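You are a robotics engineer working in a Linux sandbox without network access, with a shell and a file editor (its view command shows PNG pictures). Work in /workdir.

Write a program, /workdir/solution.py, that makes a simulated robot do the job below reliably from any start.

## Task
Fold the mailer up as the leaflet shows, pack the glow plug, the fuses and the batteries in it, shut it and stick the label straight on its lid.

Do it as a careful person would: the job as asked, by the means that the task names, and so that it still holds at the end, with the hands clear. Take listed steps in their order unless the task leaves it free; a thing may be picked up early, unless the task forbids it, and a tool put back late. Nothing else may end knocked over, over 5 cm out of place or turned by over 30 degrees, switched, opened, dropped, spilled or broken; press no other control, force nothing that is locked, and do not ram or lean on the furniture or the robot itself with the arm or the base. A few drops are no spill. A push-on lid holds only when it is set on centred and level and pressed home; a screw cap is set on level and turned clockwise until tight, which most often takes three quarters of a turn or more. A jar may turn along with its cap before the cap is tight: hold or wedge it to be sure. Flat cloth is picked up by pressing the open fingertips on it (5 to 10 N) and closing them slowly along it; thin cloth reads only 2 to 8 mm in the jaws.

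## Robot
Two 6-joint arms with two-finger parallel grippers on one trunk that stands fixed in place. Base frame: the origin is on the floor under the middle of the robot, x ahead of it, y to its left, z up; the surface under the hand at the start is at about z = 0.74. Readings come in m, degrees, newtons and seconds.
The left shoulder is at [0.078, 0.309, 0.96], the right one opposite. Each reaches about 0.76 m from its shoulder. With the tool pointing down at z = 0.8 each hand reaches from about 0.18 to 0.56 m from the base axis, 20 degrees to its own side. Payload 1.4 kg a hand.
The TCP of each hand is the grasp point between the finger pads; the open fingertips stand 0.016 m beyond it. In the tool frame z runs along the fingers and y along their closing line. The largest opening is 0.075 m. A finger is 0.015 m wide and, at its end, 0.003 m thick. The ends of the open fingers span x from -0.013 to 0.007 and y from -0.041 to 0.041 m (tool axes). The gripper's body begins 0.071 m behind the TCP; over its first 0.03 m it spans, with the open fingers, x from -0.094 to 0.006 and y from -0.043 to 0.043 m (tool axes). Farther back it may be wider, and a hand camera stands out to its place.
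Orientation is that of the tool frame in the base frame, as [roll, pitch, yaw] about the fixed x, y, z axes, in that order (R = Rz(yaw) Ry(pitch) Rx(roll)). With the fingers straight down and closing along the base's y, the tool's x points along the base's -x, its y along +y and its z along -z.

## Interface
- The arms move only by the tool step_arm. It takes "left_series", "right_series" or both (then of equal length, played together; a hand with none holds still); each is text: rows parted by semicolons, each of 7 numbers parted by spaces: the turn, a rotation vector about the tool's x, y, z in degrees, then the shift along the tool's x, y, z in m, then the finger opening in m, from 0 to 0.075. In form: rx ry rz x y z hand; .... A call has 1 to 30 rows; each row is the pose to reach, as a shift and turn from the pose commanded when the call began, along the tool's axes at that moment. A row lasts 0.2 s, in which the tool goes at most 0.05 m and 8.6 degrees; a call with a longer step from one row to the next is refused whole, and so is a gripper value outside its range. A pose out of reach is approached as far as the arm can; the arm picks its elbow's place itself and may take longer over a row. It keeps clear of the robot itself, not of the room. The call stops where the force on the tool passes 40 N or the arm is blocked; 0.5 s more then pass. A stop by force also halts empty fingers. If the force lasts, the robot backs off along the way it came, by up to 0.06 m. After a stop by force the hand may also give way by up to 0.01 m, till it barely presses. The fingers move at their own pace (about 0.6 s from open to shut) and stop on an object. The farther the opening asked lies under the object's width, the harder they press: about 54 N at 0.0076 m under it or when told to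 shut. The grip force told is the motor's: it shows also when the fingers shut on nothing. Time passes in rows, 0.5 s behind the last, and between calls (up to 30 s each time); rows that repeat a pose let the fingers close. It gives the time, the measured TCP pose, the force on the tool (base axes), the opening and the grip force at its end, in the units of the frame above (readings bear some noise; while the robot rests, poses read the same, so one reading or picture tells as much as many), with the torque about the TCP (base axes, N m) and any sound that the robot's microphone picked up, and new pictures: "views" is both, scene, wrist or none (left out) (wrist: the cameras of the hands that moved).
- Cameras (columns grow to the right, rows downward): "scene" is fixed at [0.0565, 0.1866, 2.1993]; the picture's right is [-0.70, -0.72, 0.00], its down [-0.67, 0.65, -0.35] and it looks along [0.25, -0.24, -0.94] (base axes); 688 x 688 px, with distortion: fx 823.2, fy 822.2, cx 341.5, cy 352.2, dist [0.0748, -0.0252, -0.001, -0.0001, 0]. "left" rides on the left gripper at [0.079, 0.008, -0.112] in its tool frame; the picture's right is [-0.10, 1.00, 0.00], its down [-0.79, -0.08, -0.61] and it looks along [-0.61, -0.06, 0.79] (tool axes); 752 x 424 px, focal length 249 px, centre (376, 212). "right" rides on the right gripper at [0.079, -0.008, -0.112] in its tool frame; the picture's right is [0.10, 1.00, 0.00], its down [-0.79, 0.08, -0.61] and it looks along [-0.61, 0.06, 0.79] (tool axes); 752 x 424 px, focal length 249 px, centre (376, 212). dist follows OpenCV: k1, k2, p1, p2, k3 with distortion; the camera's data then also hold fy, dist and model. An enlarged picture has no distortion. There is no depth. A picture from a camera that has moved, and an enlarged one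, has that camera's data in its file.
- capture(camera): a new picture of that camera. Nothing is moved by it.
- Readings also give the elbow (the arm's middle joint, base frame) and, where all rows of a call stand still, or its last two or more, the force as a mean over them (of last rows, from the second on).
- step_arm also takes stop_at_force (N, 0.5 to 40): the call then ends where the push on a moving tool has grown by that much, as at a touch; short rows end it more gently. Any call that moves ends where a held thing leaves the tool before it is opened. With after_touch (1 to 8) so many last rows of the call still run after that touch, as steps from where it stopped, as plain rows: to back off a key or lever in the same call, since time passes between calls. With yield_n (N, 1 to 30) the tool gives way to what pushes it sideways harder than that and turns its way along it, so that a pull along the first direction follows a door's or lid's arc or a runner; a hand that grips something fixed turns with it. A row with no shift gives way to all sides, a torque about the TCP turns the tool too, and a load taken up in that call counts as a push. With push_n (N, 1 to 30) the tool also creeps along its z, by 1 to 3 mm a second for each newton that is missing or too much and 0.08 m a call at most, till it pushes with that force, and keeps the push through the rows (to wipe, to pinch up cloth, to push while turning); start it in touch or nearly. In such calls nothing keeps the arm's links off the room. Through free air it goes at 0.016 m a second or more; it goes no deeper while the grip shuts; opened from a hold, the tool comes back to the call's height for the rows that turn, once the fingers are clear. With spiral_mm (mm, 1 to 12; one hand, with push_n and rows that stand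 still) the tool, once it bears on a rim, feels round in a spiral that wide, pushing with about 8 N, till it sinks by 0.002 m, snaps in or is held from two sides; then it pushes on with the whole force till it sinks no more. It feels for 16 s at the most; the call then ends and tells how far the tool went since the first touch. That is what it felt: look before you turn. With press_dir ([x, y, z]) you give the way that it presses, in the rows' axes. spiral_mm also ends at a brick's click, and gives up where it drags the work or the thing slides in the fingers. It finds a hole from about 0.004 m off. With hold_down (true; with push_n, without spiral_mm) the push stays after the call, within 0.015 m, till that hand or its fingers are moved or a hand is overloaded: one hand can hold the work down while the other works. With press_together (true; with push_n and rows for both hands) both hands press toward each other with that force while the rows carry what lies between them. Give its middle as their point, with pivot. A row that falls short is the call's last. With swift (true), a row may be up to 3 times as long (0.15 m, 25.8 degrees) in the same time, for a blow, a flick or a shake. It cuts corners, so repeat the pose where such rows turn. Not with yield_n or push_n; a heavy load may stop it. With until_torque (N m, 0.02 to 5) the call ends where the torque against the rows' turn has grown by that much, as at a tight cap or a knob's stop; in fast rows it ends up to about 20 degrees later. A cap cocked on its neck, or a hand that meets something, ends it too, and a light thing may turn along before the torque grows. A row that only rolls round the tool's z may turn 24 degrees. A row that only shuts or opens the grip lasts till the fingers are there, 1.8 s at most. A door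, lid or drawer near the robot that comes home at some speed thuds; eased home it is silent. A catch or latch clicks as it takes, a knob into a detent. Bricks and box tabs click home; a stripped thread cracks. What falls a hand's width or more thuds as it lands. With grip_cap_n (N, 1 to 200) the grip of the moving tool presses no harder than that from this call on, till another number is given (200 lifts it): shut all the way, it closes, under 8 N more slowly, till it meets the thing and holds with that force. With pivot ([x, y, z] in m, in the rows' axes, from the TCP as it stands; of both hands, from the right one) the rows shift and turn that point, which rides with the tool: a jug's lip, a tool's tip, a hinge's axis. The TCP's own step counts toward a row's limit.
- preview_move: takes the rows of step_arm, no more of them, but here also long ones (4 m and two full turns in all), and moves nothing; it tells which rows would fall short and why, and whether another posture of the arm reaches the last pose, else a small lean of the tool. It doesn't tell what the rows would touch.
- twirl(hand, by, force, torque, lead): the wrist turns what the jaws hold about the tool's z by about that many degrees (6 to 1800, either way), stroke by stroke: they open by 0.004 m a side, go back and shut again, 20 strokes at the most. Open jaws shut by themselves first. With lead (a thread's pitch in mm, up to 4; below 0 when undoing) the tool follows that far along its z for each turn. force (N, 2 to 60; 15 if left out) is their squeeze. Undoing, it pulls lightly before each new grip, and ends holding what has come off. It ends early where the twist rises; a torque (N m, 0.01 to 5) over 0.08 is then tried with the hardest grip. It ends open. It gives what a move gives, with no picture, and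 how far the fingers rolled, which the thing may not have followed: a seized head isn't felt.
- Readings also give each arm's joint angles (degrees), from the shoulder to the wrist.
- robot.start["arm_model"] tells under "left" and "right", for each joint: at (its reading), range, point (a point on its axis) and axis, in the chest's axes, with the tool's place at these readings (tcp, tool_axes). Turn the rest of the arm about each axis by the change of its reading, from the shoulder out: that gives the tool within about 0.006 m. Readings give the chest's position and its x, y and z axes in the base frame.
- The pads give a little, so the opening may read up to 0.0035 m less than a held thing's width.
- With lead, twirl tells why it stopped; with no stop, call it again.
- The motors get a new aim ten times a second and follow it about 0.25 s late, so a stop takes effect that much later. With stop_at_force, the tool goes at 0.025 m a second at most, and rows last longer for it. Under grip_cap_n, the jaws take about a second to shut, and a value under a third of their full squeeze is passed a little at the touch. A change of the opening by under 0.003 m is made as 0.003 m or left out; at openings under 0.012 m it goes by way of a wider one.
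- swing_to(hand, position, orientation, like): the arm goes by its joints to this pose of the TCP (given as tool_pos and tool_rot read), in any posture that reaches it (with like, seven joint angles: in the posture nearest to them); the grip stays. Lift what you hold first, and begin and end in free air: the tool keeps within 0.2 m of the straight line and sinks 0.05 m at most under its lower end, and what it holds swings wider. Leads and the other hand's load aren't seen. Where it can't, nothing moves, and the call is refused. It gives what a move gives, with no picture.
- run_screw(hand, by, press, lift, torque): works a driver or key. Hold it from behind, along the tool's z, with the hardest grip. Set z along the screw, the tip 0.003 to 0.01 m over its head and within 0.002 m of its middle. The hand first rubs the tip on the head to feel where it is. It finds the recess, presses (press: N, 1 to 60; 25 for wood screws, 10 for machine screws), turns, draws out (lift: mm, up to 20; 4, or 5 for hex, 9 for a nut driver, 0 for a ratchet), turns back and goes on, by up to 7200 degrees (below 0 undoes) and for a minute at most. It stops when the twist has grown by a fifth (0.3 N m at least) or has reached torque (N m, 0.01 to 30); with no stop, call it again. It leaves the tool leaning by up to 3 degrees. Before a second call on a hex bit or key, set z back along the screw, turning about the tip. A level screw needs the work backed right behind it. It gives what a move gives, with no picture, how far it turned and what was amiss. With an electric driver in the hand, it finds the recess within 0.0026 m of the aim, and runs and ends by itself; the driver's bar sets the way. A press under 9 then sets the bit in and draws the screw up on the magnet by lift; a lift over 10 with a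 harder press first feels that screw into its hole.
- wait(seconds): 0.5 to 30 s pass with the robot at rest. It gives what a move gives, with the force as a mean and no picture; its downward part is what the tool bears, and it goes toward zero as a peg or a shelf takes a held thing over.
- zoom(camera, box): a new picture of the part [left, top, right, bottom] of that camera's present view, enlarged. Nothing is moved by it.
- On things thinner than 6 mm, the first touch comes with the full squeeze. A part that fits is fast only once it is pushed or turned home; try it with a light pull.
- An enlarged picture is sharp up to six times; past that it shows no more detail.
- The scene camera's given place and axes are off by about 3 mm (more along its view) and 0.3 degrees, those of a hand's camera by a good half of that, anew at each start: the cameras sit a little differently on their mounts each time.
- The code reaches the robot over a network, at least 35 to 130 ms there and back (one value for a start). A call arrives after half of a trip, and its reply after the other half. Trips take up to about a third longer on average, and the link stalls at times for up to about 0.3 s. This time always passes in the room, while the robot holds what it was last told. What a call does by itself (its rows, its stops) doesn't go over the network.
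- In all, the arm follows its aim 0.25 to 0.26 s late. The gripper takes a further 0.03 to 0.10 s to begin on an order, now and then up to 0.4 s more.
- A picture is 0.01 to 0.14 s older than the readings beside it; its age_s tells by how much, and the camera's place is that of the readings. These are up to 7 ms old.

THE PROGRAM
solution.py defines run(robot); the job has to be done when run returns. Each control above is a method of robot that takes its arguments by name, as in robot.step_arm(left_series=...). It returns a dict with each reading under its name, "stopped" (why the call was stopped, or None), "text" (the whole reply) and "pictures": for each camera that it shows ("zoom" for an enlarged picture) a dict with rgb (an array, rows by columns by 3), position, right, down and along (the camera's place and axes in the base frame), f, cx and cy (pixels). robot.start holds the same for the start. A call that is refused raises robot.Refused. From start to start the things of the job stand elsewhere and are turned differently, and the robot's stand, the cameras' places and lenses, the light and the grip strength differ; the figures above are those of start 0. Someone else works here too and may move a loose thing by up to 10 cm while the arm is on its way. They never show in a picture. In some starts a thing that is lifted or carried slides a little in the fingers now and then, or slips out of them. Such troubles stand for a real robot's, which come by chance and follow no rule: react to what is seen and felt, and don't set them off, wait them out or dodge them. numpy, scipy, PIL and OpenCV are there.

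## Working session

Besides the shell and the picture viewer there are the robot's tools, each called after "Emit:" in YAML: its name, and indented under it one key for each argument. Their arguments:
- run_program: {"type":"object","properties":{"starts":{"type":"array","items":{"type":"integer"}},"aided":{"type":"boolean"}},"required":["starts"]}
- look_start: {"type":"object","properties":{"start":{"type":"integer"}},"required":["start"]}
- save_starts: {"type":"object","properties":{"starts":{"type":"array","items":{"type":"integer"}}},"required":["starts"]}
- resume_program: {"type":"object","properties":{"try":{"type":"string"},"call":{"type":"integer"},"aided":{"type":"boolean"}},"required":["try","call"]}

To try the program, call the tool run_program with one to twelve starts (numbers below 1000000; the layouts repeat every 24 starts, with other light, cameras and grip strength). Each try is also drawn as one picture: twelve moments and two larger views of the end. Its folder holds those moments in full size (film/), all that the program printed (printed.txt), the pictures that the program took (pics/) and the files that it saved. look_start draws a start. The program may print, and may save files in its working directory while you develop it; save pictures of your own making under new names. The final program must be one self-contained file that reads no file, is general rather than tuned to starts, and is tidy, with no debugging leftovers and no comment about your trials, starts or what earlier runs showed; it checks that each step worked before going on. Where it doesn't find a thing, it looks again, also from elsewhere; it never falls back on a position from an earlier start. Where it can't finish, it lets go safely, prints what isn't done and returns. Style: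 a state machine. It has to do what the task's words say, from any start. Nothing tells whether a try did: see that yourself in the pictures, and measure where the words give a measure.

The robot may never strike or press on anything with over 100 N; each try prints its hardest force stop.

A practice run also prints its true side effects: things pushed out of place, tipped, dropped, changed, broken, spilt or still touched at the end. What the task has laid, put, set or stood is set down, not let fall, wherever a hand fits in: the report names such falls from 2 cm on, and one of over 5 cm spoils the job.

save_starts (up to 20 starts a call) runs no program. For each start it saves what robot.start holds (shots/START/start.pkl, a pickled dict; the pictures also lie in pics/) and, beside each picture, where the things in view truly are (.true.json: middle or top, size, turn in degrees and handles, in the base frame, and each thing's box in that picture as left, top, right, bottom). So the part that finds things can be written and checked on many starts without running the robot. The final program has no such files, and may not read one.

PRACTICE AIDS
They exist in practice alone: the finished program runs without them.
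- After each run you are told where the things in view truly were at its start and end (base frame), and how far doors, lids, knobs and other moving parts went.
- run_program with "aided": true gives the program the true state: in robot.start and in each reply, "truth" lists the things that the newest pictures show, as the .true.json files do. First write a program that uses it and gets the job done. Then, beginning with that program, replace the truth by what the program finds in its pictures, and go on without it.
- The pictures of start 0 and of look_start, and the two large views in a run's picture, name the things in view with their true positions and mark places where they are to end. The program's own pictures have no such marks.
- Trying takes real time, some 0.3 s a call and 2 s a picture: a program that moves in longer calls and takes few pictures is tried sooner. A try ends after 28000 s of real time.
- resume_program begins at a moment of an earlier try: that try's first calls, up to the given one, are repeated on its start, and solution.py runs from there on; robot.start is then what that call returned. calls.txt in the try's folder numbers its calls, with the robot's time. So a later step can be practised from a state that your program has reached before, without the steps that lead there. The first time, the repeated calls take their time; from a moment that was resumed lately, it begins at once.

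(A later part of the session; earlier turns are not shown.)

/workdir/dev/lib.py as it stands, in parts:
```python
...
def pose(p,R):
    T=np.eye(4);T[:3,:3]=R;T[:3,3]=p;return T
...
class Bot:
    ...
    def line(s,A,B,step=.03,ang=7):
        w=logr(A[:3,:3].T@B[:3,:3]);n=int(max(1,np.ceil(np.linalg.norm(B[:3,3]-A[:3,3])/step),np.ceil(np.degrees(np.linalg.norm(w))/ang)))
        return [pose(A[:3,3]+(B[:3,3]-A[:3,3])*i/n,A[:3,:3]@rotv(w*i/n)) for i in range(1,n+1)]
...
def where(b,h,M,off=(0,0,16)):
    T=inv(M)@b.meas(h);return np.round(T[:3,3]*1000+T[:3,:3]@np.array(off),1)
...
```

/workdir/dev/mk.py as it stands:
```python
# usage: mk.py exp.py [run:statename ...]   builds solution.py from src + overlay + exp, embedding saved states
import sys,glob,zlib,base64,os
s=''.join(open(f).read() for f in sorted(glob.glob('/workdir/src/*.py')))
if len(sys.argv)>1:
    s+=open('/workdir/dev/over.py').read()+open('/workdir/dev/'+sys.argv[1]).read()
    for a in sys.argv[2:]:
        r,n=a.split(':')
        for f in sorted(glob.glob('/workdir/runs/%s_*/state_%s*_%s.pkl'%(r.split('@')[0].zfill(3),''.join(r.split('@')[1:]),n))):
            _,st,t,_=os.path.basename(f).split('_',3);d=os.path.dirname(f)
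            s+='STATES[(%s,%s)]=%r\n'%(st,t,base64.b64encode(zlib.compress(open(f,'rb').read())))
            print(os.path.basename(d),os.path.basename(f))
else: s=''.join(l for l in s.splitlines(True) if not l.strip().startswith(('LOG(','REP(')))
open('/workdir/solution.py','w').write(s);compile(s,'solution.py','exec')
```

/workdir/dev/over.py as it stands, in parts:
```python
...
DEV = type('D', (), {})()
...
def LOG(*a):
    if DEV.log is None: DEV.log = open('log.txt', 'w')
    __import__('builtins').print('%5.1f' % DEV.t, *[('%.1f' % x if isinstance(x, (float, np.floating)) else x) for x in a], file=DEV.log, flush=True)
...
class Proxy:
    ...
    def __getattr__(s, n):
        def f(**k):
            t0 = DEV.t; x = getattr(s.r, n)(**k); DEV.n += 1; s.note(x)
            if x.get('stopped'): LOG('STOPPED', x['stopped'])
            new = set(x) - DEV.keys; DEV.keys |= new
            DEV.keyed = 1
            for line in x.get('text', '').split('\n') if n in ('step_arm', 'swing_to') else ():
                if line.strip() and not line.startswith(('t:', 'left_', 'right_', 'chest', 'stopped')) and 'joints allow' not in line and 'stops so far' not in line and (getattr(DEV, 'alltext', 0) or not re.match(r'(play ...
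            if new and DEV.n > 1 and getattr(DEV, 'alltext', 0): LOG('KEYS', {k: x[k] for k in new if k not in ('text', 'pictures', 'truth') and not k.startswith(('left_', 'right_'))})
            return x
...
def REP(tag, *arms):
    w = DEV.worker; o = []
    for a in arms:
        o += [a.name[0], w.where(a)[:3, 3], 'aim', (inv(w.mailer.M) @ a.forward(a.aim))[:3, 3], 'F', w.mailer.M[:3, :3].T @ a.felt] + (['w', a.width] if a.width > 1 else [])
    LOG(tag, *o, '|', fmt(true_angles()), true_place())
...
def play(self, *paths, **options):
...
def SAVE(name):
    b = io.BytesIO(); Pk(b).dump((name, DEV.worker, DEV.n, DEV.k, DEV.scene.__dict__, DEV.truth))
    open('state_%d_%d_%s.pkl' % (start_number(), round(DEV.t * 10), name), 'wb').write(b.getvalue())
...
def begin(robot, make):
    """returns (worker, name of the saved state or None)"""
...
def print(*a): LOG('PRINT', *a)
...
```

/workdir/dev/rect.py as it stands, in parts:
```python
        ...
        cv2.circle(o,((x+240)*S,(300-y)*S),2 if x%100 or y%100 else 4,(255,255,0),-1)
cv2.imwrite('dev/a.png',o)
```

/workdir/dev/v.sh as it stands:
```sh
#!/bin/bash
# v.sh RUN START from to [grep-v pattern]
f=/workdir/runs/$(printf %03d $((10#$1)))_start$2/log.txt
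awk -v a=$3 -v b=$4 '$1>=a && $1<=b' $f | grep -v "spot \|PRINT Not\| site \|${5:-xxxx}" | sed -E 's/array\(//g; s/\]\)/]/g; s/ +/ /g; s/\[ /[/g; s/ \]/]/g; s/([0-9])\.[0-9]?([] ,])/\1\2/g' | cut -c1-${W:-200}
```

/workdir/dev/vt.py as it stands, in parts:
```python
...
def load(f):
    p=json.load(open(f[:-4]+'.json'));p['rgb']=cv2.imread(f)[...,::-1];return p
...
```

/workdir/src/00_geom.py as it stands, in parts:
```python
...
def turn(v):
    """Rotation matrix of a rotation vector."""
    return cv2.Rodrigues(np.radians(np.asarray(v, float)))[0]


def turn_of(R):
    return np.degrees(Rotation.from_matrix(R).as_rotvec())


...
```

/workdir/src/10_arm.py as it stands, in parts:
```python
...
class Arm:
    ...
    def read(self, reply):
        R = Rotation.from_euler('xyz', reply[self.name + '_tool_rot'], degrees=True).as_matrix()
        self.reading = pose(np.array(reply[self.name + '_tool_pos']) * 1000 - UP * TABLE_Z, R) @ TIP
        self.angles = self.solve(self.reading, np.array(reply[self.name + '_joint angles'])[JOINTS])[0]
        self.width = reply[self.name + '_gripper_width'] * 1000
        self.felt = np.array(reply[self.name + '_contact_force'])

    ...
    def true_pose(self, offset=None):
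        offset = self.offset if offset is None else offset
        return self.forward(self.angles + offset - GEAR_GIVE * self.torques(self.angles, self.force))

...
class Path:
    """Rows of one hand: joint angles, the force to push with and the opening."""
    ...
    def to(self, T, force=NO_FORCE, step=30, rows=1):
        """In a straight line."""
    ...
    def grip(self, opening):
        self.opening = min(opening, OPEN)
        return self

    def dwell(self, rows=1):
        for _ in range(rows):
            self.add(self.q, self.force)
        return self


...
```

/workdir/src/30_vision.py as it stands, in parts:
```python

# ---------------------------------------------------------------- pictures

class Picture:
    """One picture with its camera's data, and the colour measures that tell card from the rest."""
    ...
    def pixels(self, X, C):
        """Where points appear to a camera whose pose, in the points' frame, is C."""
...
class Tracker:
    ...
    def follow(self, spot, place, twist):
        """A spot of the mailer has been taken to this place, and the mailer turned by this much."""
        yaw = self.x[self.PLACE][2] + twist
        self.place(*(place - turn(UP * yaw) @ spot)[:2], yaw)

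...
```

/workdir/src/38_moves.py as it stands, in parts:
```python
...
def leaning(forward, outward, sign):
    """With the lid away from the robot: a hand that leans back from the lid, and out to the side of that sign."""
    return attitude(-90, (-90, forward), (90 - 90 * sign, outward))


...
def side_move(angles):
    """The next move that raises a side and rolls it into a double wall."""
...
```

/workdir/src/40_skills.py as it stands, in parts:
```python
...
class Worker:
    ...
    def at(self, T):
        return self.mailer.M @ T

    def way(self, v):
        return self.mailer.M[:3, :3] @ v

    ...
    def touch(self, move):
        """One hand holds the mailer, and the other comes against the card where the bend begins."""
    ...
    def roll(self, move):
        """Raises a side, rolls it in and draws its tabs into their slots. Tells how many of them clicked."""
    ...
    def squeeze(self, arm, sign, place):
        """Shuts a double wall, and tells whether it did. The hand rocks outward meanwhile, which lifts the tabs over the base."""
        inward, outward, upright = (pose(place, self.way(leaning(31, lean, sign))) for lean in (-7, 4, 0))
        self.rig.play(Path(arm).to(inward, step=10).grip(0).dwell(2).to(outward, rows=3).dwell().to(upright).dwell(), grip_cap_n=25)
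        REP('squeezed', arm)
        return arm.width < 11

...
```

Emit:
resume_program:
  try: "056_start24"
  call: 105
  aided: true

```text
start 24: the program ran to its end; ended at 343 s after 157 calls; force stops 0; side effects: none; picture: runs/062_start24/film.png
truly, at the start (base frame, m): mailer middle [0.489, -0.136, 0.741], turned -125.0 degrees; glow plug middle [0.439, 0.194, 0.749], turned -45.0 degrees; mailer inside top [0.493, -0.139, 0.743], turned -125.0 degrees; fuses middle [0.422, 0.079, 0.748], turned 117.0 degrees; batteries middle [0.548, 0.236, 0.748], turned -57.0 degrees; label middle [0.449, -0.469, 0.815], turned -60.0 degrees; mailer right front ear middle [0.355, -0.182, 0.741], turned to -0.0 degrees (shut 90.0, open 0.0); mailer right wall top middle [0.401, -0.263, 0.741], turned to 0.0 degrees (shut 90.0, open 0.0); mailer right inner wall middle [0.382, -0.289, 0.741], turned to 0.0 degrees (shut 90.0, open 0.0); mailer right outer wall middle [0.419, -0.237, 0.741], turned to -0.0 degrees (shut 90.0, open 0.0); mailer front wall middle [0.42, -0.087, 0.741], turned to 0.0 degrees (shut 90.0, open 0.0); mailer right back ear middle [0.493, -0.279, 0.741], turned to 0.0 degrees (shut 90.0, open 0.0); mailer back wall middle [0.56, -0.185, 0.741], turned to -0.0 degrees (shut 90.0, open 0.0); mailer left front ear middle [0.486, 0.006, 0.741], turned to -0.0 degrees (shut 90.0, open 0.0); label feeder middle [0.484, -0.448, 0.777], turned -60.0 degrees; mailer left outer wall middle [0.56, -0.036, 0.741], turned to -0.0 degrees (shut 90.0, open 0.0)
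truly, at the end (base frame, m): mailer middle [0.431, -0.018, 0.742], turned -175.0 degrees; glow plug middle [0.459, 0.375, 0.749], turned -44.0 degrees; mailer inside top [0.432, -0.022, 0.743], turned -175.0 degrees; fuses middle [0.367, 0.325, 0.748], turned 118.0 degrees; batteries middle [0.565, 0.275, 0.748], turned -60.0 degrees; label middle [0.449, -0.469, 0.815], turned -60.0 degrees; mailer front wall middle [0.424, 0.067, 0.742], turned to 0.0 degrees (shut 90.0, open 0.0); mailer right front ear middle [0.309, 0.055, 0.742], turned to 0.0 degrees (shut 90.0, open 0.0); mailer right outer wall middle [0.309, -0.029, 0.742], turned to 0.2 degrees (shut 90.0, open 0.0); mailer left front ear middle [0.538, 0.076, 0.742], turned to 0.0 degrees (shut 90.0, open 0.0); mailer right wall top middle [0.277, -0.032, 0.742], turned to -0.1 degrees (shut 90.0, open 0.0); mailer left outer wall middle [0.553, -0.007, 0.742], turned to 0.2 degrees (shut 90.0, open 0.0); mailer back wall middle [0.439, -0.103, 0.742], turned to 0.0 degrees (shut 90.0, open 0.0); mailer right inner wall middle [0.245, -0.035, 0.742], turned to -0.0 degrees (shut 90.0, open 0.0); mailer right back ear middle [0.325, -0.112, 0.742], turned to 0.0 degrees (shut 90.0, open 0.0); mailer left wall top middle [0.586, -0.004, 0.742], turned to -0.0 degrees (shut 90.0, open 0.0)
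truly, parts that move: mailer right front ear turns from 90 (shut) to 0 (open) degrees: -0 at the start, -0 to 0.1 on the way, 0 at the end; mailer right wall top turns from 90 (shut) to 0 (open) degrees: 0 at the start, -0.1 to 0 on the way, -0.1 at the end; mailer right inner wall turns from 90 (shut) to 0 (open) degrees: 0 at the start, 0 to 0 on the way, -0 at the end; mailer right outer wall turns from 90 (shut) to 0 (open) degrees: -0 at the start, -0 to 0.4 on the way, 0.2 at the end; mailer front wall turns from 90 (shut) to 0 (open) degrees: 0 at the start, 0 to 12 on the way, 0 at the end; mailer right back ear turns from 90 (shut) to 0 (open) degrees: 0 at the start, 0 to 0.1 on the way, 0 at the end; mailer back wall turns from 90 (shut) to 0 (open) degrees: -0 at the start, -0 to -0 on the way, 0 at the end; mailer left front ear turns from 90 (shut) to 0 (open) degrees: -0 at the start, -0 to -0 on the way, 0 at the end
```

```bash
cd /workdir && cat runs/062_*/log.txt | grep -v see | cut -c1-200
```

```text
128.4 resumed (24, 1273) take_stock105
144.5 G 12 P 18 d 0 rows 2 over 5 | e -0>-1 -3 rot 0.4>0.7 F 2 18 w 65.3 | ang 10.3 10.3 rot 9.1 w 63.7 F 5 17 OK
147.0    left 0.9
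159.0 G 8 P 18 d 0 rows 2 over 5 | e 1>-2 -4 rot -0.7>0.2 F 2 17 w 65.0 | ang 11.0 11.1 rot 9.0 w 63.4 F 5 17 OK
161.3    left 0.6
173.1 G 18 P 22 d 0 rows 2 over 5 | e 0>-2 -4 rot 0.3>0.6 F 0 20 w 65.3 | ang 11.9 12.0 rot 10.1 w 62.6 F 5 20 OK
175.4    left 0.6
186.5 G 12 P 18 d 1 rows 2 over 5 | e 1>2 -5 rot -0.2>-0.3 F 1 19 w 65.3 | ang 10.6 10.7 rot 9.1 w 62.5 F 4 17 OK
188.7    left 0.6
202.6 G 12 P 18 d -1 rows 2 over 5 | e -0>-4 -4 rot 0.5>1.2 F 1 19 w 66.6 | ang 10.6 10.7 rot 8.5 w 65.9 F 6 17 OK
218.0 G 12 P 18 d 0 rows 8 over 5 | e -2>-2 -5 rot 0.6>0.8 F 1 18 w 66.1 | ang 10.7 10.8 rot 9.4 w 64.3 F 6 17 OK
220.3    left 0.8
231.9 G 30 P 12 d 0 rows 2 over 5 | e 1>-2 -5 rot -0.1>0.7 F -0 12 w 65.3 | ang 10.1 10.1 rot 8.5 w 62.3 F 6 12 OK
234.2    left 0.7
245.9 G 30 P 18 d 0 rows 2 over 5 | e 0>-3 -5 rot -0.4>0.4 F 2 17 w 65.5 | ang 11.0 11.2 rot 9.1 w 61.9 F 5 17 OK
248.2    left 0.7
258.9 G 6 P 14 d 0 rows 2 over 5 | e -0>-3 -5 rot -0.0>0.9 F 1 14 w 65.3 | ang 10.4 10.5 rot 8.9 w 62.6 F 5 13 OK
261.2    left 0.8
278.6 G 12 P 18 d 0 rows 2 over 9 | e -0>-3 -5 rot -0.0>0.8 F 1 18 w 63.2 | ang 11.7 11.7 rot 9.8 w 61.4 F 5 16 OK
280.9    left 0.8
291.1 G 12 P 22 d 1 rows 2 over 9 | e -1>-1 -5 rot 0.1>-0.0 F 0 23 w 61.9 | ang 11.6 11.8 rot 10.2 w 60.5 F 5 21 OK
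293.4    left 0.6
311.4 G 12 P 22 d -1 rows 2 over 9 | e -1>-3 -4 rot 0.5>1.3 F 2 20 w 62.5 | ang 10.6 10.6 rot 9.3 w 61.7 F 5 21 OK
323.0 G 12 P 18 d 2 rows 2 over 9 | e 0>2 -5 rot -0.6>-0.9 F 0 19 w 61.2 | ang 10.3 10.4 rot 10.0 w 59.2 F 6 16 OK
325.3    left 1.2
340.9 G 12 P 18 d -2 rows 2 over 9 | e -4>-4 -2 rot 1.7>2.1 F 2 19 w 63.0 | ang 10.6 10.6 rot 8.7 w 62.5 F 4 18 OK
```

```bash
cd /workdir
grep -H "roll_sides" runs/05[2-6]_*/log.txt | grep -- "--" | sed 's/runs\///; s/\/log.txt//' | cut -c1-170
```

```text
052_start44:314.8 -- roll_sides | fr=82(72) Rto=15(12) LF=83(84) @438,43,-88 @448,30,-89 t0 c217
052_start44:334.0 -- roll_sides | fr=82(72) Rou=35(34) Rto=19(20) Rin=4(8) @444,41,-87 @451,28,-88 t0 c230
052_start44:372.0 -- roll_sides | fr=86 ba=85 li=-6 RF=90(86) RB=90(84) Rou=90(59) Rto=87(38) Rin=91(70) LB=88(87) @444,41,-87 @452,27,-88 t0 c252
052_start44:404.8 -- roll_sides > recover | ba=74(87) RB=90(150) Rou=87(75) Rto=88(38) Rin=92(75) @449,39,-86 @454,24,-87 t0 c288
052_start44:427.1 -- roll_sides > recover | fl=37 RB=93(145) Rou=88(77) Rto=89(44) Rin=93(67) @458,50,-85 @467,51,-87 t0 c304
052_start44:449.7 -- roll_sides > recover | ba=74(85) fl=58 RB=90(142) Rou=88(78) Rto=90(40) Rin=93(71) @468,71,-85 @474,72,-87 t0 c320
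052_start44:505.1 -- roll_sides > recover | fr=81(81) ba=74(87) fl=53 RB=90(140) Rou=88(79) Rto=89(42) Rin=92(70) @473,89,-86 @481,90,-87 t0 c366
052_start44:539.2 -- roll_sides > recover | fr=81(81) ba=74 li=-1 fl=12 RB=90(140) Rou=90(80) Rto=90(44) Rin=93(68) @481,110,-85 @491,116,-86 t0 c392
053_start44:308.4 -- roll_sides | Rto=15(12) @432,41,-91 @436,31,-92 t0 c202
053_start44:327.1 -- roll_sides | Rou=37(37) Rto=18(19) @434,42,-91 @438,29,-92 t0 c215
053_start44:367.9 -- roll_sides | fr=91 ba=87 RB=90(90) Rou=87(90) Rto=88(81) Rin=92(98) @436,43,-91 @438,29,-92 t0 c239
053_start44:386.0 -- roll_sides > recover | fl=20(19) Rto=87(95) Rin=91(85) Lto=14 @439,41,-90 @439,-20,-91 t0 c252
053_start44:427.9 -- roll_sides | Rto=88(95) Rin=92(85) Lou=41 @442,-7,-89 @440,-24,-91 t0 c275
053_start44:466.7 -- roll_sides | Rto=88(95) Rin=92(84) LB=90 Lou=88(90) Lto=87(80) Lin=92(99) @451,-17,-95 @449,-41,-98 t0 c296
053_start44:893.2 -- roll_sides | li=87(92) Rto=89(95) Rin=93(85) Rwi=82(89) LF=84(90) Lou=97 Lto=86(81) Lin=89(98) @447,-139,-99 @448,-155,-103 t0 c586
056_start55:336.1 -- roll_sides | fr=72(73) Rto=13(5) Rin=-0(11) @402,137,-90 @413,139,-89 t0 c259
056_start55:354.9 -- roll_sides | Rou=37(35) Rin=2(14) @407,137,-90 @416,137,-89 t0 c272
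056_start55:438.1 -- roll_sides | fr=84 ba=75 li=-5 fl=37 RF=110(83) RB=18(83) Rou=50(52) Rto=42(37) Rin=69(71) LF=79(79) LB=79(78) @410,135,-88 @421,134,-88 t0 c317
056_start55:497.4 -- roll_sides | RF=-0(83) RB=110(83) Rto=44(18) Rin=49(71) @413,136,-86 @426,133,-86 t0 c347
056_start55:571.2 -- roll_sides | fl=35 RF=0(83) RB=95(83) Rto=40(21) Rin=42(57) @416,136,-86 @429,132,-86 t0 c383
056_start55:622.3 -- roll_sides | fl=11 RF=97(83) RB=110(83) Rto=37(18) Rin=42(57) LF=69(69) LB=68(66) @415,132,-87 @427,126,-88 t0 c407
056_start55:682.0 -- roll_sides | fl=15 RF=99(83) RB=87(83) Rin=43(57) @415,130,-89 @425,123,-89 t0 c434
```

```bash
cd /workdir && for s in 30 55; do echo == $s; grep -- "-- \|TROUBLE\|STOPPED" runs/056_start$s/log.txt | cut -c1-150 | tail -32; done
```

```text
== 30
  5.1 -- survey > lay_plan | @416,134,-82 @420,133,-82 t0 c7
  8.4 -- lay_plan | @416,134,-82 @420,133,-82 t0 c11
 22.8 -- move_carton | @416,134,-82 @420,133,-82 t0 c21
 38.0 -- move_carton | @416,134,-82 @420,133,-82 t0 c33
 56.5 STOPPED stopped in row 17 (right hand): the force on the tool passed its limit at 40 N (the readings are from after the stop); the commanded pos
 56.5 TROUBLE move_mailer stopped in row 17 (right hand): the force on the tool passed its limit at 40 N (the readings are from after the stop); the c
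 56.5 -- move_mailer > recover | @415,134,-82 @416,139,-49 t0 c45
 66.8 -- recover | @410,141,-49 @416,139,-49 t0 c56
 90.2 -- move_mailer | @422,131,-16 @427,134,-16 t0 c74
108.1 -- move_mailer | @432,132,-5 @436,134,-5 t0 c92
127.7 -- move_mailer | @422,45,-3 @426,48,-3 t0 c108
140.5 -- move_mailer | @412,27,-3 @415,28,-4 t0 c122
157.2 -- raise_walls | fl=12(12) @409,26,-4 @415,29,-4 t0 c135
173.0 -- raise_walls | fr=11(12) @408,25,-3 @415,27,-3 t0 c147
198.3 -- raise_walls | ba=74(70) @406,33,-3 @416,28,-3 t0 c162
216.8 -- move_mailer | ba=68(66) li=6(7) @411,79,-3 @420,71,-3 t0 c177
241.6 -- raise_walls | fr=79(80) fl=9(14) @415,76,-2 @420,71,-3 t0 c195
265.3 -- move_mailer | @401,141,-90 @408,140,-90 t0 c210
292.2 -- fold_ears | RB=14(16) @403,137,-91 @412,139,-90 t0 c229
315.9 -- fold_ears | @407,136,-91 @417,137,-90 t0 c245
339.8 -- fold_ears | fl=37 @409,134,-91 @423,135,-90 t0 c261
364.4 -- fold_ears | fl=46 @417,132,-90 @430,132,-90 t0 c277
391.3 -- fold_ears | fl=11 @419,130,-90 @435,130,-90 t0 c296
== 55
  4.1 -- survey > lay_plan | @535,45,91 @540,47,91 t0 c10
 22.1 -- move_carton | @535,45,91 @540,47,91 t0 c24
 38.4 -- move_mailer | @465,62,92 @471,63,93 t0 c38
 51.8 -- move_mailer | @450,61,92 @456,62,93 t0 c53
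 70.5 -- move_mailer | @443,26,53 @452,26,54 t0 c69
 88.2 -- move_mailer | @429,6,21 @438,5,22 t0 c83
102.8 -- move_mailer | @421,-3,5 @430,-3,6 t0 c97
117.9 -- raise_walls | fl=15(16) @419,-2,5 @430,-3,6 t0 c109
134.5 -- raise_walls | fr=17(20) @420,-3,5 @430,-3,6 t0 c122
160.8 -- raise_walls | ba=75(74) @420,1,6 @430,-3,6 t0 c137
176.9 -- move_mailer | ba=70(70) @403,54,5 @414,53,5 t0 c149
202.0 -- raise_walls | fr=81(82) fl=8(17) @406,59,5 @414,53,5 t0 c168
221.0 -- move_mailer | ba=65(65) fl=23 @396,143,-89 @404,140,-90 t0 c180
246.0 -- fold_ears | ba=58(59) fl=15 RB=84(83) @397,139,-90 @408,139,-89 t0 c196
269.1 -- fold_ears | RF=83(83) RB=81(83) @397,139,-90 @409,138,-89 t0 c212
296.2 -- fold_ears | LB=83(83) @399,137,-90 @410,139,-89 t0 c231
319.8 -- fold_ears | fr=76(73) LF=85(87) @400,137,-90 @411,139,-89 t0 c247
336.1 -- roll_sides | fr=72(73) Rto=13(5) Rin=-0(11) @402,137,-90 @413,139,-89 t0 c259
354.9 -- roll_sides | Rou=37(35) Rin=2(14) @407,137,-90 @416,137,-89 t0 c272
438.1 -- roll_sides | fr=84 ba=75 li=-5 fl=37 RF=110(83) RB=18(83) Rou=50(52) Rto=42(37) Rin=69(71) LF=79(79) LB=79(78) @410,135,-88 @421,134,-88 t0 c
497.4 -- roll_sides | RF=-0(83) RB=110(83) Rto=44(18) Rin=49(71) @413,136,-86 @426,133,-86 t0 c347
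571.2 -- roll_sides | fl=35 RF=0(83) RB=95(83) Rto=40(21) Rin=42(57) @416,136,-86 @429,132,-86 t0 c383
622.3 -- roll_sides | fl=11 RF=97(83) RB=110(83) Rto=37(18) Rin=42(57) LF=69(69) LB=68(66) @415,132,-87 @427,126,-88 t0 c407
682.0 -- roll_sides | fl=15 RF=99(83) RB=87(83) Rin=43(57) @415,130,-89 @425,123,-89 t0 c434
```

```bash
cd /workdir && W=170 dev/v.sh 56 55 355 440; echo ======; W=170 dev/v.sh 56 30 265 316
```

```text
361 see38 lr ok 648/54 d3,0,0 Rto=16(9) Rin=3(14)
366 clamped l [-82 -0 49] aim [-78 0 52] F [-0 1 13] w 19 | fr=90 ba=84 Rin=14 LF=85 LB=83 @418,137,-89 t0
366 see39 lr ok 523/78 d1,-1,0 ba=85(84) Rin=5(14) LF=88(85)
370 see40 lr ok 556/114 d-1,0,0 fr=80(83) Rin=5(14)
375 clamped l [-81 1 51] aim [-77 1 54] F [0 1 15] w 26 | fr=91 ba=88 Rin=14 LF=86 LB=84 @420,137,-89 t0
375 see41 lr ok 484/79 d2,1,0 Rin=6(14)
380 touch right outer [-2 -6 -1] F [1 -3 1]
385 rolled r [81 1 24] aim [84 0 20] F [4 -2 2] w 29 | RF=90 RB=90 Rou=89 Rto=73 Rin=87 LF=83 LB=82 @420,137,-89 t0
388 squeezed r [84 1 27] aim [81 1 24] F [5 -2 1] w 8 | RF=90 RB=90 Rou=90 Rto=61 Rin=118 LF=82 LB=81 @420,137,-89 t1
391 regripped 8 r [86 2 28] aim [84 1 27] F [-2 1 0] w 8 | RF=90 RB=90 Rou=90 Rto=62 Rin=118 LF=82 LB=81 @420,137,-89 t1
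393 slid r [84 0 24] aim [84 1 25] F [-0 -1 22] w 8 | RF=90 RB=90 Rou=90 Rto=63 Rin=117 LF=81 LB=80 @420,137,-89 t0
398 squeezed r [85 1 26] aim [81 1 24] F [5 -3 2] w 8 | RF=90 RB=90 Rou=90 Rto=60 Rin=119 LF=82 LB=80 @421,137,-89 t1
400 regripped 6 r [86 2 27] aim [85 1 26] F [-3 1 -0] w 8 | RF=90 RB=90 Rou=90 Rto=60 Rin=119 LF=82 LB=80 @420,136,-89 t1
402 slid r [83 -0 23] aim [85 1 24] F [0 -1 24] w 8 | RF=90 RB=90 Rou=90 Rto=61 Rin=119 LF=81 LB=80 @420,136,-89 t0
407 squeezed r [85 -0 26] aim [81 1 24] F [5 -3 0] w 8 | RF=90 RB=90 Rou=90 Rto=60 Rin=119 LF=81 LB=80 @420,136,-89 t1
410 regripped 10 r [87 0 27] aim [85 -0 26] F [-3 1 0] w 8 | RF=90 RB=90 Rou=90 Rto=60 Rin=119 LF=81 LB=80 @420,136,-89 t1
412 slid r [83 -1 24] aim [85 -0 24] F [1 -2 23] w 8 | RF=90 RB=90 Rou=90 Rto=61 Rin=119 LF=81 LB=79 @420,136,-89 t0
416 squeezed r [86 -1 24] aim [81 1 24] F [5 -4 1] w 8 | RF=90 RB=90 Rou=90 Rto=61 Rin=119 LF=81 LB=80 @421,136,-89 t1
419 regripped 5 r [86 -1 26] aim [86 -1 24] F [0 0 -0] w 8 | RF=90 RB=90 Rou=90 Rto=60 Rin=119 LF=81 LB=80 @421,136,-89 t1
421 slid r [83 -4 21] aim [86 -1 22] F [3 -1 23] w 8 | RF=90 RB=90 Rou=90 Rto=61 Rin=119 LF=81 LB=79 @421,136,-89 t0
426 squeezed r [86 -1 25] aim [81 1 24] F [6 -4 0] w 8 | RF=90 RB=90 Rou=90 Rto=60 Rin=119 LF=81 LB=80 @421,136,-88 t1
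429 regripped 8 r [86 -1 28] aim [86 -1 25] F [1 0 0] w 9 | RF=90 RB=90 Rou=90 Rto=60 Rin=119 LF=81 LB=80 @421,136,-88 t2
431 slid r [83 -5 9] aim [86 -1 23] F [-0 0 18] w 9 | RF=90 RB=90 Rou=90 Rto=62 Rin=118 LF=80 LB=79 @421,135,-88 t0
431 !card -0 row 1 r:right front ear 2
433 !card -1 row 0 r:right front ear 4
436 up r [87 2 112] aim [88 -4 115] F [0 0 -1] w 37 | RF=88 RB=86 Rto=37 Rin=71 LF=81 LB=80 Lou=2 @421,134,-88 t2
438 see42 lr ok 572/88 d-1,-2,1 fr=84() ba=75() li=-5() fl=37() RF=110(83) RB=18(83) Rou=50(52) Rto=42(37) Rin=69(71) LF=79(79) LB=79(78)
438 -- roll_sides | fr=84 ba=75 li=-5 fl=37 RF=110(83) RB=18(83) Rou=50(52) Rto=42(37) Rin=69(71) LF=79(79) LB=79(78) @410,135,-88 @421,134,-88 t0 c317
======
265 TEXT stops so far: 1, the hardest at 40 N
265 see25 lr ok 498/39 d-1,0,-1
265 -- move_mailer | @401,141,-90 @408,140,-90 t0 c210
270 TEXT stops so far: 1, the hardest at 40 N
270 see26 lr ok 677/76 d-0,-1,-0 li=9(7) fl=13()
272 TEXT stops so far: 1, the hardest at 40 N
273 TEXT stops so far: 1, the hardest at 40 N
273 hold l [-37 -10 4] aim [-35 -2 6] F [-2 -9 22] | fr=77 ba=65 @408,140,-90 t0
276 TEXT stops so far: 1, the hardest at 40 N
276 touch right back ear [2 -8 -7] F [-0 6 -2]
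278 TEXT stops so far: 1, the hardest at 40 N
278 stroke 79/60 off 16 push 1 out 0 r [107 22 28] aim [113 42 33] F [-1 3 -1] | fr=77 ba=67 RB=16 @408,140,-90 t0
279 TEXT stops so far: 1, the hardest at 40 N
279 stroke 110/100 off 6 push 0 out -1 r [81 30 41] aim [89 34 37] F [-0 -0 -1] | fr=77 ba=67 RB=16 @408,140,-90 t0
280 TEXT stops so far: 1, the hardest at 40 N
280 stroke 118/125 off 3 push -0 out -2 r [77 37 33] aim [72 38 35] F [3 -2 0] | fr=77 ba=67 RB=16 @408,140,-90 t0
282 TEXT stops so far: 1, the hardest at 40 N
282 stroke 146/150 off 3 push 0 out -1 r [65 46 30] aim [61 47 31] F [3 -1 0] | fr=77 ba=67 RB=16 @408,140,-90 t0
282 TEXT stops so far: 1, the hardest at 40 N
282 stroke 140/150 off 7 push 1 out -1 r [69 44 27] aim [61 47 31] F [4 -2 1] | fr=77 ba=67 RB=16 @408,140,-90 t0
283 TEXT stops so far: 1, the hardest at 40 N
283 stroke 144/150 off 3 push 2 out 0 r [64 44 30] aim [61 47 31] F [2 -2 2] | fr=77 ba=67 RB=16 @408,140,-90 t0
284 TEXT stops so far: 1, the hardest at 40 N
284 stroke 147/150 off 1 push 2 out 0 r [63 46 31] aim [61 47 31] F [2 -1 1] | fr=77 ba=67 li=7 RB=16 @408,140,-90 t0
288 dwell r [62 46 32] aim [61 47 31] F [2 -2 0] | fr=77 ba=67 li=7 RB=16 @408,140,-90 t0
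290 TEXT stops so far: 1, the hardest at 40 N
292 TEXT stops so far: 1, the hardest at 40 N
292 see27 lr ok 566/91 d2,-3,-0 ba=66(67) RB=14(16)
292 -- fold_ears | RB=14(16) @403,137,-91 @412,139,-90 t0 c229
296 TEXT stops so far: 1, the hardest at 40 N
296 see28 lr ok 669/66 d-1,-0,0
298 TEXT stops so far: 1, the hardest at 40 N
299 TEXT stops so far: 1, the hardest at 40 N
299 hold l [-37 -11 4] aim [-35 -2 6] F [-4 -7 23] | fr=77 ba=67 RB=16 @413,138,-90 t0
302 TEXT stops so far: 1, the hardest at 40 N
302 touch right back ear [1 -8 -7] F [-1 4 -2]
304 TEXT stops so far: 1, the hardest at 40 N
304 stroke 77/60 off 21 push 1 out 0 r [109 18 26] aim [113 41 33] F [-2 2 -2] | fr=77 ba=67 RB=16 @413,138,-90 t0
305 TEXT stops so far: 1, the hardest at 40 N
305 stroke 108/100 off 6 push 0 out -1 r [82 29 39] aim [89 33 37] F [0 0 -2] | fr=77 ba=67 RB=16 @413,138,-90 t0
306 TEXT stops so far: 1, the hardest at 40 N
306 stroke 111/125 off 6 push -0 out -2 r [82 37 31] aim [72 38 35] F [2 -2 1] | fr=77 ba=67 RB=16 @413,138,-90 t0
308 TEXT stops so far: 1, the hardest at 40 N
308 stroke 150/150 off 2 push 1 out -1 r [60 47 33] aim [61 46 31] F [3 -2 1] | fr=77 ba=67 li=7 RB=16 @413,138,-90 t0
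311 dwell r [65 47 31] aim [61 46 31] F [3 -2 1] | fr=77 ba=67 li=7 RB=16 @413,138,-90 t0
314 TEXT stops so far: 1, the hardest at 40 N
315 TEXT stops so far: 1, the hardest at 40 N
315 see29 lr ok 597/92 d4,-2,-0 RB=14(16)
315 -- fold_ears | @407,136,-91 @417,137,-90 t0 c245
```

```bash
cd /workdir && sed -i "s/and 'stops so far' not in line//; s/and 'joints allow' not in line/and 'joints allow' not in line and 'stops so far' not in line/" dev/over.py && cat > dev/x15.py <<'EOF'
def experiment(robot):
    w,name=begin(robot,Job)
    move=side_move(w.angles);arm,holder,roll=w.hand[move.sign],w.hand[-move.sign],move.bend;sign=move.sign
    if name.startswith('take'):
        w.touch(move)
        w.rig.play(w.follow(arm,roll,roll.start,move.goal));REP('rolled',arm)
        w.here=arm.true_pose()[:3,3];w.squeeze(arm,sign,w.here)
        SAVE('squeezed%d'%DEV.n);LOG('saved',DEV.n)
    def rock(P,z,D,Q,far=-24):
        H=w.where(arm);T=pose([sign*90,H[1,3],z],leaning(31,0,sign))
        w.rig.play(Path(arm).to(arm.true_pose()).grip(arm.width+4).dwell().to(w.at(T),rows=2).dwell())
        w.rig.play(Path(arm).grip(0).dwell(4),grip_cap_n=P);REP('P %d z %d D %d Q %d'%(P,z,D,Q),arm)
        H=w.where(arm);A=np.array([H[0,3]+sign*4,H[1,3],58])
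        for lean in range(-6,far-1,-6):
            Q_=turn([0,sign*lean,0])
            w.rig.play(Path(arm).to(w.at(pose(A+Q_@(H[:3,3]-A),Q_@H[:3,:3])),w.way([-sign*Q,0,-D]),rows=2).dwell())
            REP('   lean %d (%.0f) clicks %d'%(lean,sign*turn_of(w.where(arm)[:3,:3]@H[:3,:3].T)[1],w.rig.clicks),arm)
            if w.rig.clicks: return True
        w.rig.play(Path(arm).to(w.at(H),rows=3));REP('   back',arm)
    for v in [(14,22,10,2),(25,22,10,2),(14,12,12,2),(25,12,12,2),(40,12,16,2)]:
        if rock(*v): break
EOF
python3 dev/mk.py x15.py 56@55:take_stock273
```

```text
056_start55 state_55_3549_take_stock273.pkl
```

Emit:
resume_program:
  try: "056_start55"
  call: 273
  aided: true

```text
start 55: the program ran to its end; ended at 399 s after 19 calls; force stops 0; side effects: order mailer right side is still touched; order mailer right inner is still touched; order mailer left front ear is still touched; order mailer left back ear is still touched; picture: runs/063_start55/film.png
truly, at the start (base frame, m): mailer middle [0.54, 0.047, 0.741], turned 91.0 degrees; glow plug middle [0.742, 0.394, 0.749], turned 34.0 degrees; mailer inside top [0.536, 0.047, 0.743], turned 91.0 degrees; fuses middle [0.532, 0.533, 0.748], turned -133.0 degrees; batteries middle [0.464, 0.328, 0.748], turned -53.0 degrees; label middle [0.489, -0.276, 0.815], turned -121.0 degrees; mailer tuck flap middle [0.291, 0.043, 0.741], turned to -0.0 degrees (shut 90.0, open 0.0); mailer left lid wing middle [0.372, -0.059, 0.741], turned to 0.0 degrees (shut 90.0, open 0.0); mailer lid middle [0.371, 0.045, 0.741], turned to -0.0 degrees (shut 90.0, open 0.0); mailer right lid wing middle [0.368, 0.148, 0.741], turned to 0.0 degrees (shut 90.0, open 0.0); mailer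 right back ear middle [0.454, 0.161, 0.741], turned to 0.0 degrees (shut 90.0, open 0.0); mailer left back ear middle [0.458, -0.069, 0.741], turned to 0.0 degrees (shut 90.0, open 0.0); mailer back wall middle [0.455, 0.046, 0.741], turned to -0.0 degrees (shut 90.0, open 0.0); mailer right inner wall middle [0.537, 0.234, 0.741], turned to 0.0 degrees (shut 90.0, open 0.0); mailer right wall top middle [0.538, 0.202, 0.741], turned to 0.0 degrees (shut 90.0, open 0.0); mailer right outer wall middle [0.538, 0.17, 0.741], turned to -0.0 degrees (shut 90.0, open 0.0)
truly, at the end (base frame, m): mailer middle [0.421, 0.137, 0.741], turned -89.0 degrees; glow plug middle [0.742, 0.394, 0.749], turned 34.0 degrees; mailer inside top [0.425, 0.137, 0.743], turned -89.0 degrees; fuses middle [0.532, 0.533, 0.748], turned -133.0 degrees; batteries middle [0.531, 0.413, 0.748], turned -57.0 degrees; label middle [0.489, -0.276, 0.815], turned -121.0 degrees; mailer right inner wall middle [0.422, 0.05, 0.772], turned to 100.5 degrees (shut 90.0, open 0.0); mailer right outer wall middle [0.422, 0.044, 0.771], turned to 90.4 degrees (shut 90.0, open 0.0); mailer right wall top middle [0.422, 0.048, 0.8], turned to 79.9 degrees (shut 90.0, open 0.0); mailer right front ear middle [0.391, 0.047, 0.769], turned to 90.0 degrees (shut 90.0, open 0.0); mailer right back ear middle [0.455, 0.048, 0.77], turned to 90.0 degrees (shut 90.0, open 0.0); mailer left front ear middle [0.388, 0.231, 0.769], turned to 79.1 degrees (shut 90.0, open 0.0); mailer left back ear middle [0.452, 0.232, 0.77], turned to 79.2 degrees (shut 90.0, open 0.0); mailer left outer wall middle [0.418, 0.259, 0.742], turned to 0.8 degrees (shut 90.0, open 0.0); mailer left lid wing middle [0.481, 0.241,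 0.855], turned to 0.0 degrees (shut 90.0, open 0.0); mailer left wall top middle [0.418, 0.292, 0.742], turned to -0.1 degrees (shut 90.0, open 0.0)
truly, parts that move: mailer tuck flap turns from 90 (shut) to 0 (open) degrees: -0 at the start, -0 to 37.7 on the way, 17.4 at the end; mailer left lid wing turns from 90 (shut) to 0 (open) degrees: 0 at the start, 0 to 0 on the way, 0 at the end; mailer lid turns from 90 (shut) to 0 (open) degrees: -0 at the start, -0.8 to 13.8 on the way, -0.8 at the end; mailer right lid wing turns from 90 (shut) to 0 (open) degrees: 0 at the start, 0 to 0.2 on the way, 0.2 at the end; mailer right back ear turns from 90 (shut) to 0 (open) degrees: 0 at the start, -1.2 to 146.1 on the way, 90 at the end; mailer left back ear turns from 90 (shut) to 0 (open) degrees: 0 at the start, -1.2 to 143.4 on the way, 79.2 at the end; mailer back wall turns from 90 (shut) to 0 (open) degrees: -0 at the start, -0 to 134.9 on the way, 86.7 at the end; mailer right inner wall turns from 90 (shut) to 0 (open) degrees: 0 at the start, 0 to 109.7 on the way, 100.5 at the end
```

```bash
cd /workdir && W=190 dev/v.sh 63 55 0 9999 see
```

```text
356 resumed (55, 3549) take_stock273
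367 clamped l [-81 0 49] aim [-78 0 52] F [-2 2 14] w 19 | fr=92 ba=74 Rto=9 Rin=14 LF=84 LB=83 @420,137,-90 t0
377 clamped l [-82 0 48] aim [-78 2 54] F [-0 1 12] w 26 | fr=90 ba=87 Rin=14 LF=84 LB=84 @420,137,-89 t0
383 touch right outer [-3 -4 0] F [2 -3 2]
383 !card 1 row 20 r:right front ear 21
389 rolled r [80 1 27] aim [84 0 20] F [3 -2 3] w 26 | RF=90 RB=90 Rou=90 Rto=99 Rin=59 LF=82 LB=81 @420,137,-89 t0
392 squeezed r [84 1 29] aim [80 1 27] F [5 -2 0] w 9 | RF=90 RB=90 Rou=90 Rto=69 Rin=110 LF=80 LB=80 @420,137,-89 t1
392 saved 288
395 P 14 z 22 D 10 Q 2 r [88 2 21] aim [90 1 22] F [-3 1 0] w 8 | RF=90 RB=90 Rou=90 Rto=71 Rin=109 LF=79 LB=79 @420,137,-89 t0
397 lean -6 (-4) clicks 0 r [84 0 21] aim [91 2 21] F [6 -4 10] w 9 | RF=90 RB=90 Rou=90 Rto=75 Rin=105 LF=79 LB=79 @420,137,-89 t0
398 TEXT heard: click, click
398 lean -12 (-8) clicks 2 r [85 1 21] aim [95 2 21] F [7 -1 9] w 12 | RF=90 RB=90 Rou=90 Rto=80 Rin=100 LF=79 LB=79 @421,137,-89 t0
```

```bash
cd /workdir && W=230 dev/v.sh 56 30 38 57 "see\|stops so"; for s in 51 53 57 59 28 32; do echo "== $s"; grep -B3 -m2 "STOPPED\|TROUBLE" runs/056_start$s/log.txt | grep -v "stops so" | sed -E 's/array\(//g; s/\]\)/]/g; s/ +/ /g; s/([0-9])\.[0-9]?([] ,])/\1\2/g' | cut -c1-210; done
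```

```text
 38 -- move_carton | @416,134,-82 @420,133,-82 t0 c33
 38 move [415 133] -82 -> [405 20] 0.0
 38 tracks ('left', [0, 248], [661, 168], [575 , 309], 9, -98, 22) ('right', [186, 0], [441, -50], [584, -0], 9, 119, 22)
 52 landed ([-1, 0, -0], [-1, -0, 10]) ([-5, -0, -1], [-0, -2, 15])
 56 STOPPED stopped in row 17 (right hand): the force on the tool passed its limit at 40 N (the readings are from after the stop); the commanded pose is now the measured one
 56 TROUBLE move_mailer stopped in row 17 (right hand): the force on the tool passed its limit at 40 N (the readings are from after the stop); the commanded pose is now the measured one
 56 -- move_mailer > recover | @415,134,-82 @416,139,-49 t0 c45
== 51
 19 move [390 91] -90 -> [405 120] 180.0
 19 tracks ('left', [-186, 0], [392, 277], [542, 244], 9, 176, 22) ('right', [ 0, 248], [638 , 87], [568, -64], 9, 152, 50)
 26 see6 lr ok 441/20 d-0,-0,-0
 31 STOPPED stopped in row 8 (right hand): the arm was blocked (hand on something outside); the commanded pose is now the measured one
 31 TROUBLE move_mailer stopped in row 8 (right hand): the arm was blocked (hand on something outside); the commanded pose is now the measured one
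== 53
 40 move [384 -32] -86 -> [405 -20] 0.0
 40 tracks ('left', [ 0, 248], [632, -19], [559, 127], 9, -115, 36) ('right', [ 0, -84], [300, -37 ], [ 343, -124], 9, -132, 22)
 46 see4 lr ok 506/30 d-0,0,-0
 55 STOPPED stopped in row 6 (left hand): the arm was blocked (hand on something outside); the commanded pose is now the measured one
 55 TROUBLE move_mailer stopped in row 6 (left hand): the arm was blocked (hand on something outside); the commanded pose is now the measured one
== 57
 49 move [401 99] -140 -> [405 40] 0.0
 49 tracks ('left', [ 0, -84], [347, 164], [302, 76], 9, 103, 22) ('right', [ 0, 248], [559, -91], [634, 55], 9, -157, 50)
 54 see6 lr ok 629/29 d-0,0,0
 60 STOPPED stopped in row 3 (right hand): the force on the tool passed its limit at 40 N (the readings are from after the stop); the commanded pose is now the measured one
 60 TROUBLE move_mailer stopped in row 3 (right hand): the force on the tool passed its limit at 40 N (the readings are from after the stop); the commanded pose is now the measured one
== 59
 39 tracks ('left', [ 0, -84], [344, 174], [288, 91], 9, 104, 22) ('right', [ 0, 248], [ 522, -105], [615, 32], 9, 147, 36)
 46 see6 lr ok 560/43 d1,2,0
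 53 landed ([-3, 1, -5], [-0, -0, 12]) ([-4 , -1, 2], [-4, -1, 20])
 56 STOPPED stopped in row 10 (right hand): the arm was blocked (hand on something outside); the commanded pose is now the measured one
 56 TROUBLE move_mailer stopped in row 10 (right hand): the arm was blocked (hand on something outside); the commanded pose is now the measured one
== 28
180 -- raise_walls | @417,31,-11 @420,25,-12 t0 c136
182 see20 lr ok 474/72 d-1,0,0
185 hold l [-42 34 0] aim [-35 35 4] F [ 0 6 24] | @420,25,-11 t0
188 STOPPED stopped in row 9 (left hand): the force on the tool passed its limit at 40 N (the readings are from after the stop); the commanded pose is now the measured one
188 TROUBLE raise_walls stopped in row 9 (left hand): the force on the tool passed its limit at 40 N (the readings are from after the stop); the commanded pose is now the measured one
== 32
107 hauled [408 42 -2] @415,48,-3 t0
109 see13 lr ok 585/27 d3,3,-0
109 -- move_mailer | @411,46,-3 @415,48,-3 t0 c95
109 TROUBLE raise_walls the right hand cannot reach its place
--
121 spot glow plug scene ([310 , 458, 9], 5)
121 spot fuses scene ([289, 488, 8 ], 9)
121 -- recover | @410,46,-3 @415,48,-3 t0 c107
121 TROUBLE raise_walls the right hand cannot reach its place
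```

```bash
cd /workdir && python3 - <<'EOF'
import json,glob
for n in range(24):
    f=glob.glob(f'shots/{n}/**/*scene*.true.json',recursive=True)[0]
    T=json.load(open(f)); T=T if isinstance(T,list) else T.get('things',T)
    if n==0: print([t['name'] for t in T])
    print(n,[(t['name'],[round(v*1000) for v in t.get('centre',[])],[round(v*1000) for v in t.get('size',[])],round(t.get('yaw',0))) for t in T if not t['name'].startswith(('mailer','glow','fuses','batt','label'))])
EOF
```

```text
['mailer', 'glow plug', 'mailer inside', 'fuses', 'batteries', 'label', 'mailer right front ear', 'mailer right wall top', 'mailer right inner wall', 'mailer right outer wall', 'mailer front wall', 'mailer right back ear', 'mailer back wall', 'label feeder', 'mailer right lid wing', 'mailer left front ear']
0 []
1 []
2 []
3 []
4 []
5 []
6 []
7 []
8 []
9 []
10 []
11 []
12 []
13 []
14 []
15 []
16 []
17 []
18 []
19 []
20 []
21 []
22 []
23 []
```

```bash
cd /workdir && ls shots/3 shots/3/* | head -20; python3 - <<'EOF'
import pickle,numpy as np,cv2
exec(open('src/00_geom.py').read());exec(open('src/20_model.py').read());exec(open('src/30_vision.py').read())
I=[]
for n in (3,5,9,11,6,14):
    s=pickle.load(open(f'shots/{n}/start.pkl','rb'));p=Picture(s['pictures']['scene'],'scene')
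    # top view: x up, y left
    xs=np.arange(1000,100,-1.6);ys=np.arange(480,-480,-1.6)
    X=np.stack([*np.meshgrid(xs,ys,indexing='ij'),np.zeros((len(xs),len(ys)))],-1)
    U=p.pixels(X,p.pose).astype(np.float32);im=cv2.remap(p.rgb[...,::-1],U[...,0],U[...,1],1)
    for x in (600,700): cv2.line(im,(0,int((1000-x)/1.6)),(600,int((1000-x)/1.6)),(0,0,255),1)
    cv2.putText(im,'L%d cam %s'%(n,p.pose[:3,3].round()),(5,20),0,.6,(0,255,255),2);I.append(im)
cv2.imwrite('dev/a.png',np.vstack([np.hstack(I[:3]),np.hstack(I[3:])]))
EOF
```

```text
shots/3/start.pkl

shots/3:
pics
start.pkl

shots/3/pics:
000_left.json
000_left.png
000_left.true.json
000_right.json
000_right.png
000_right.true.json
000_scene.json
000_scene.png
000_scene.true.json
```

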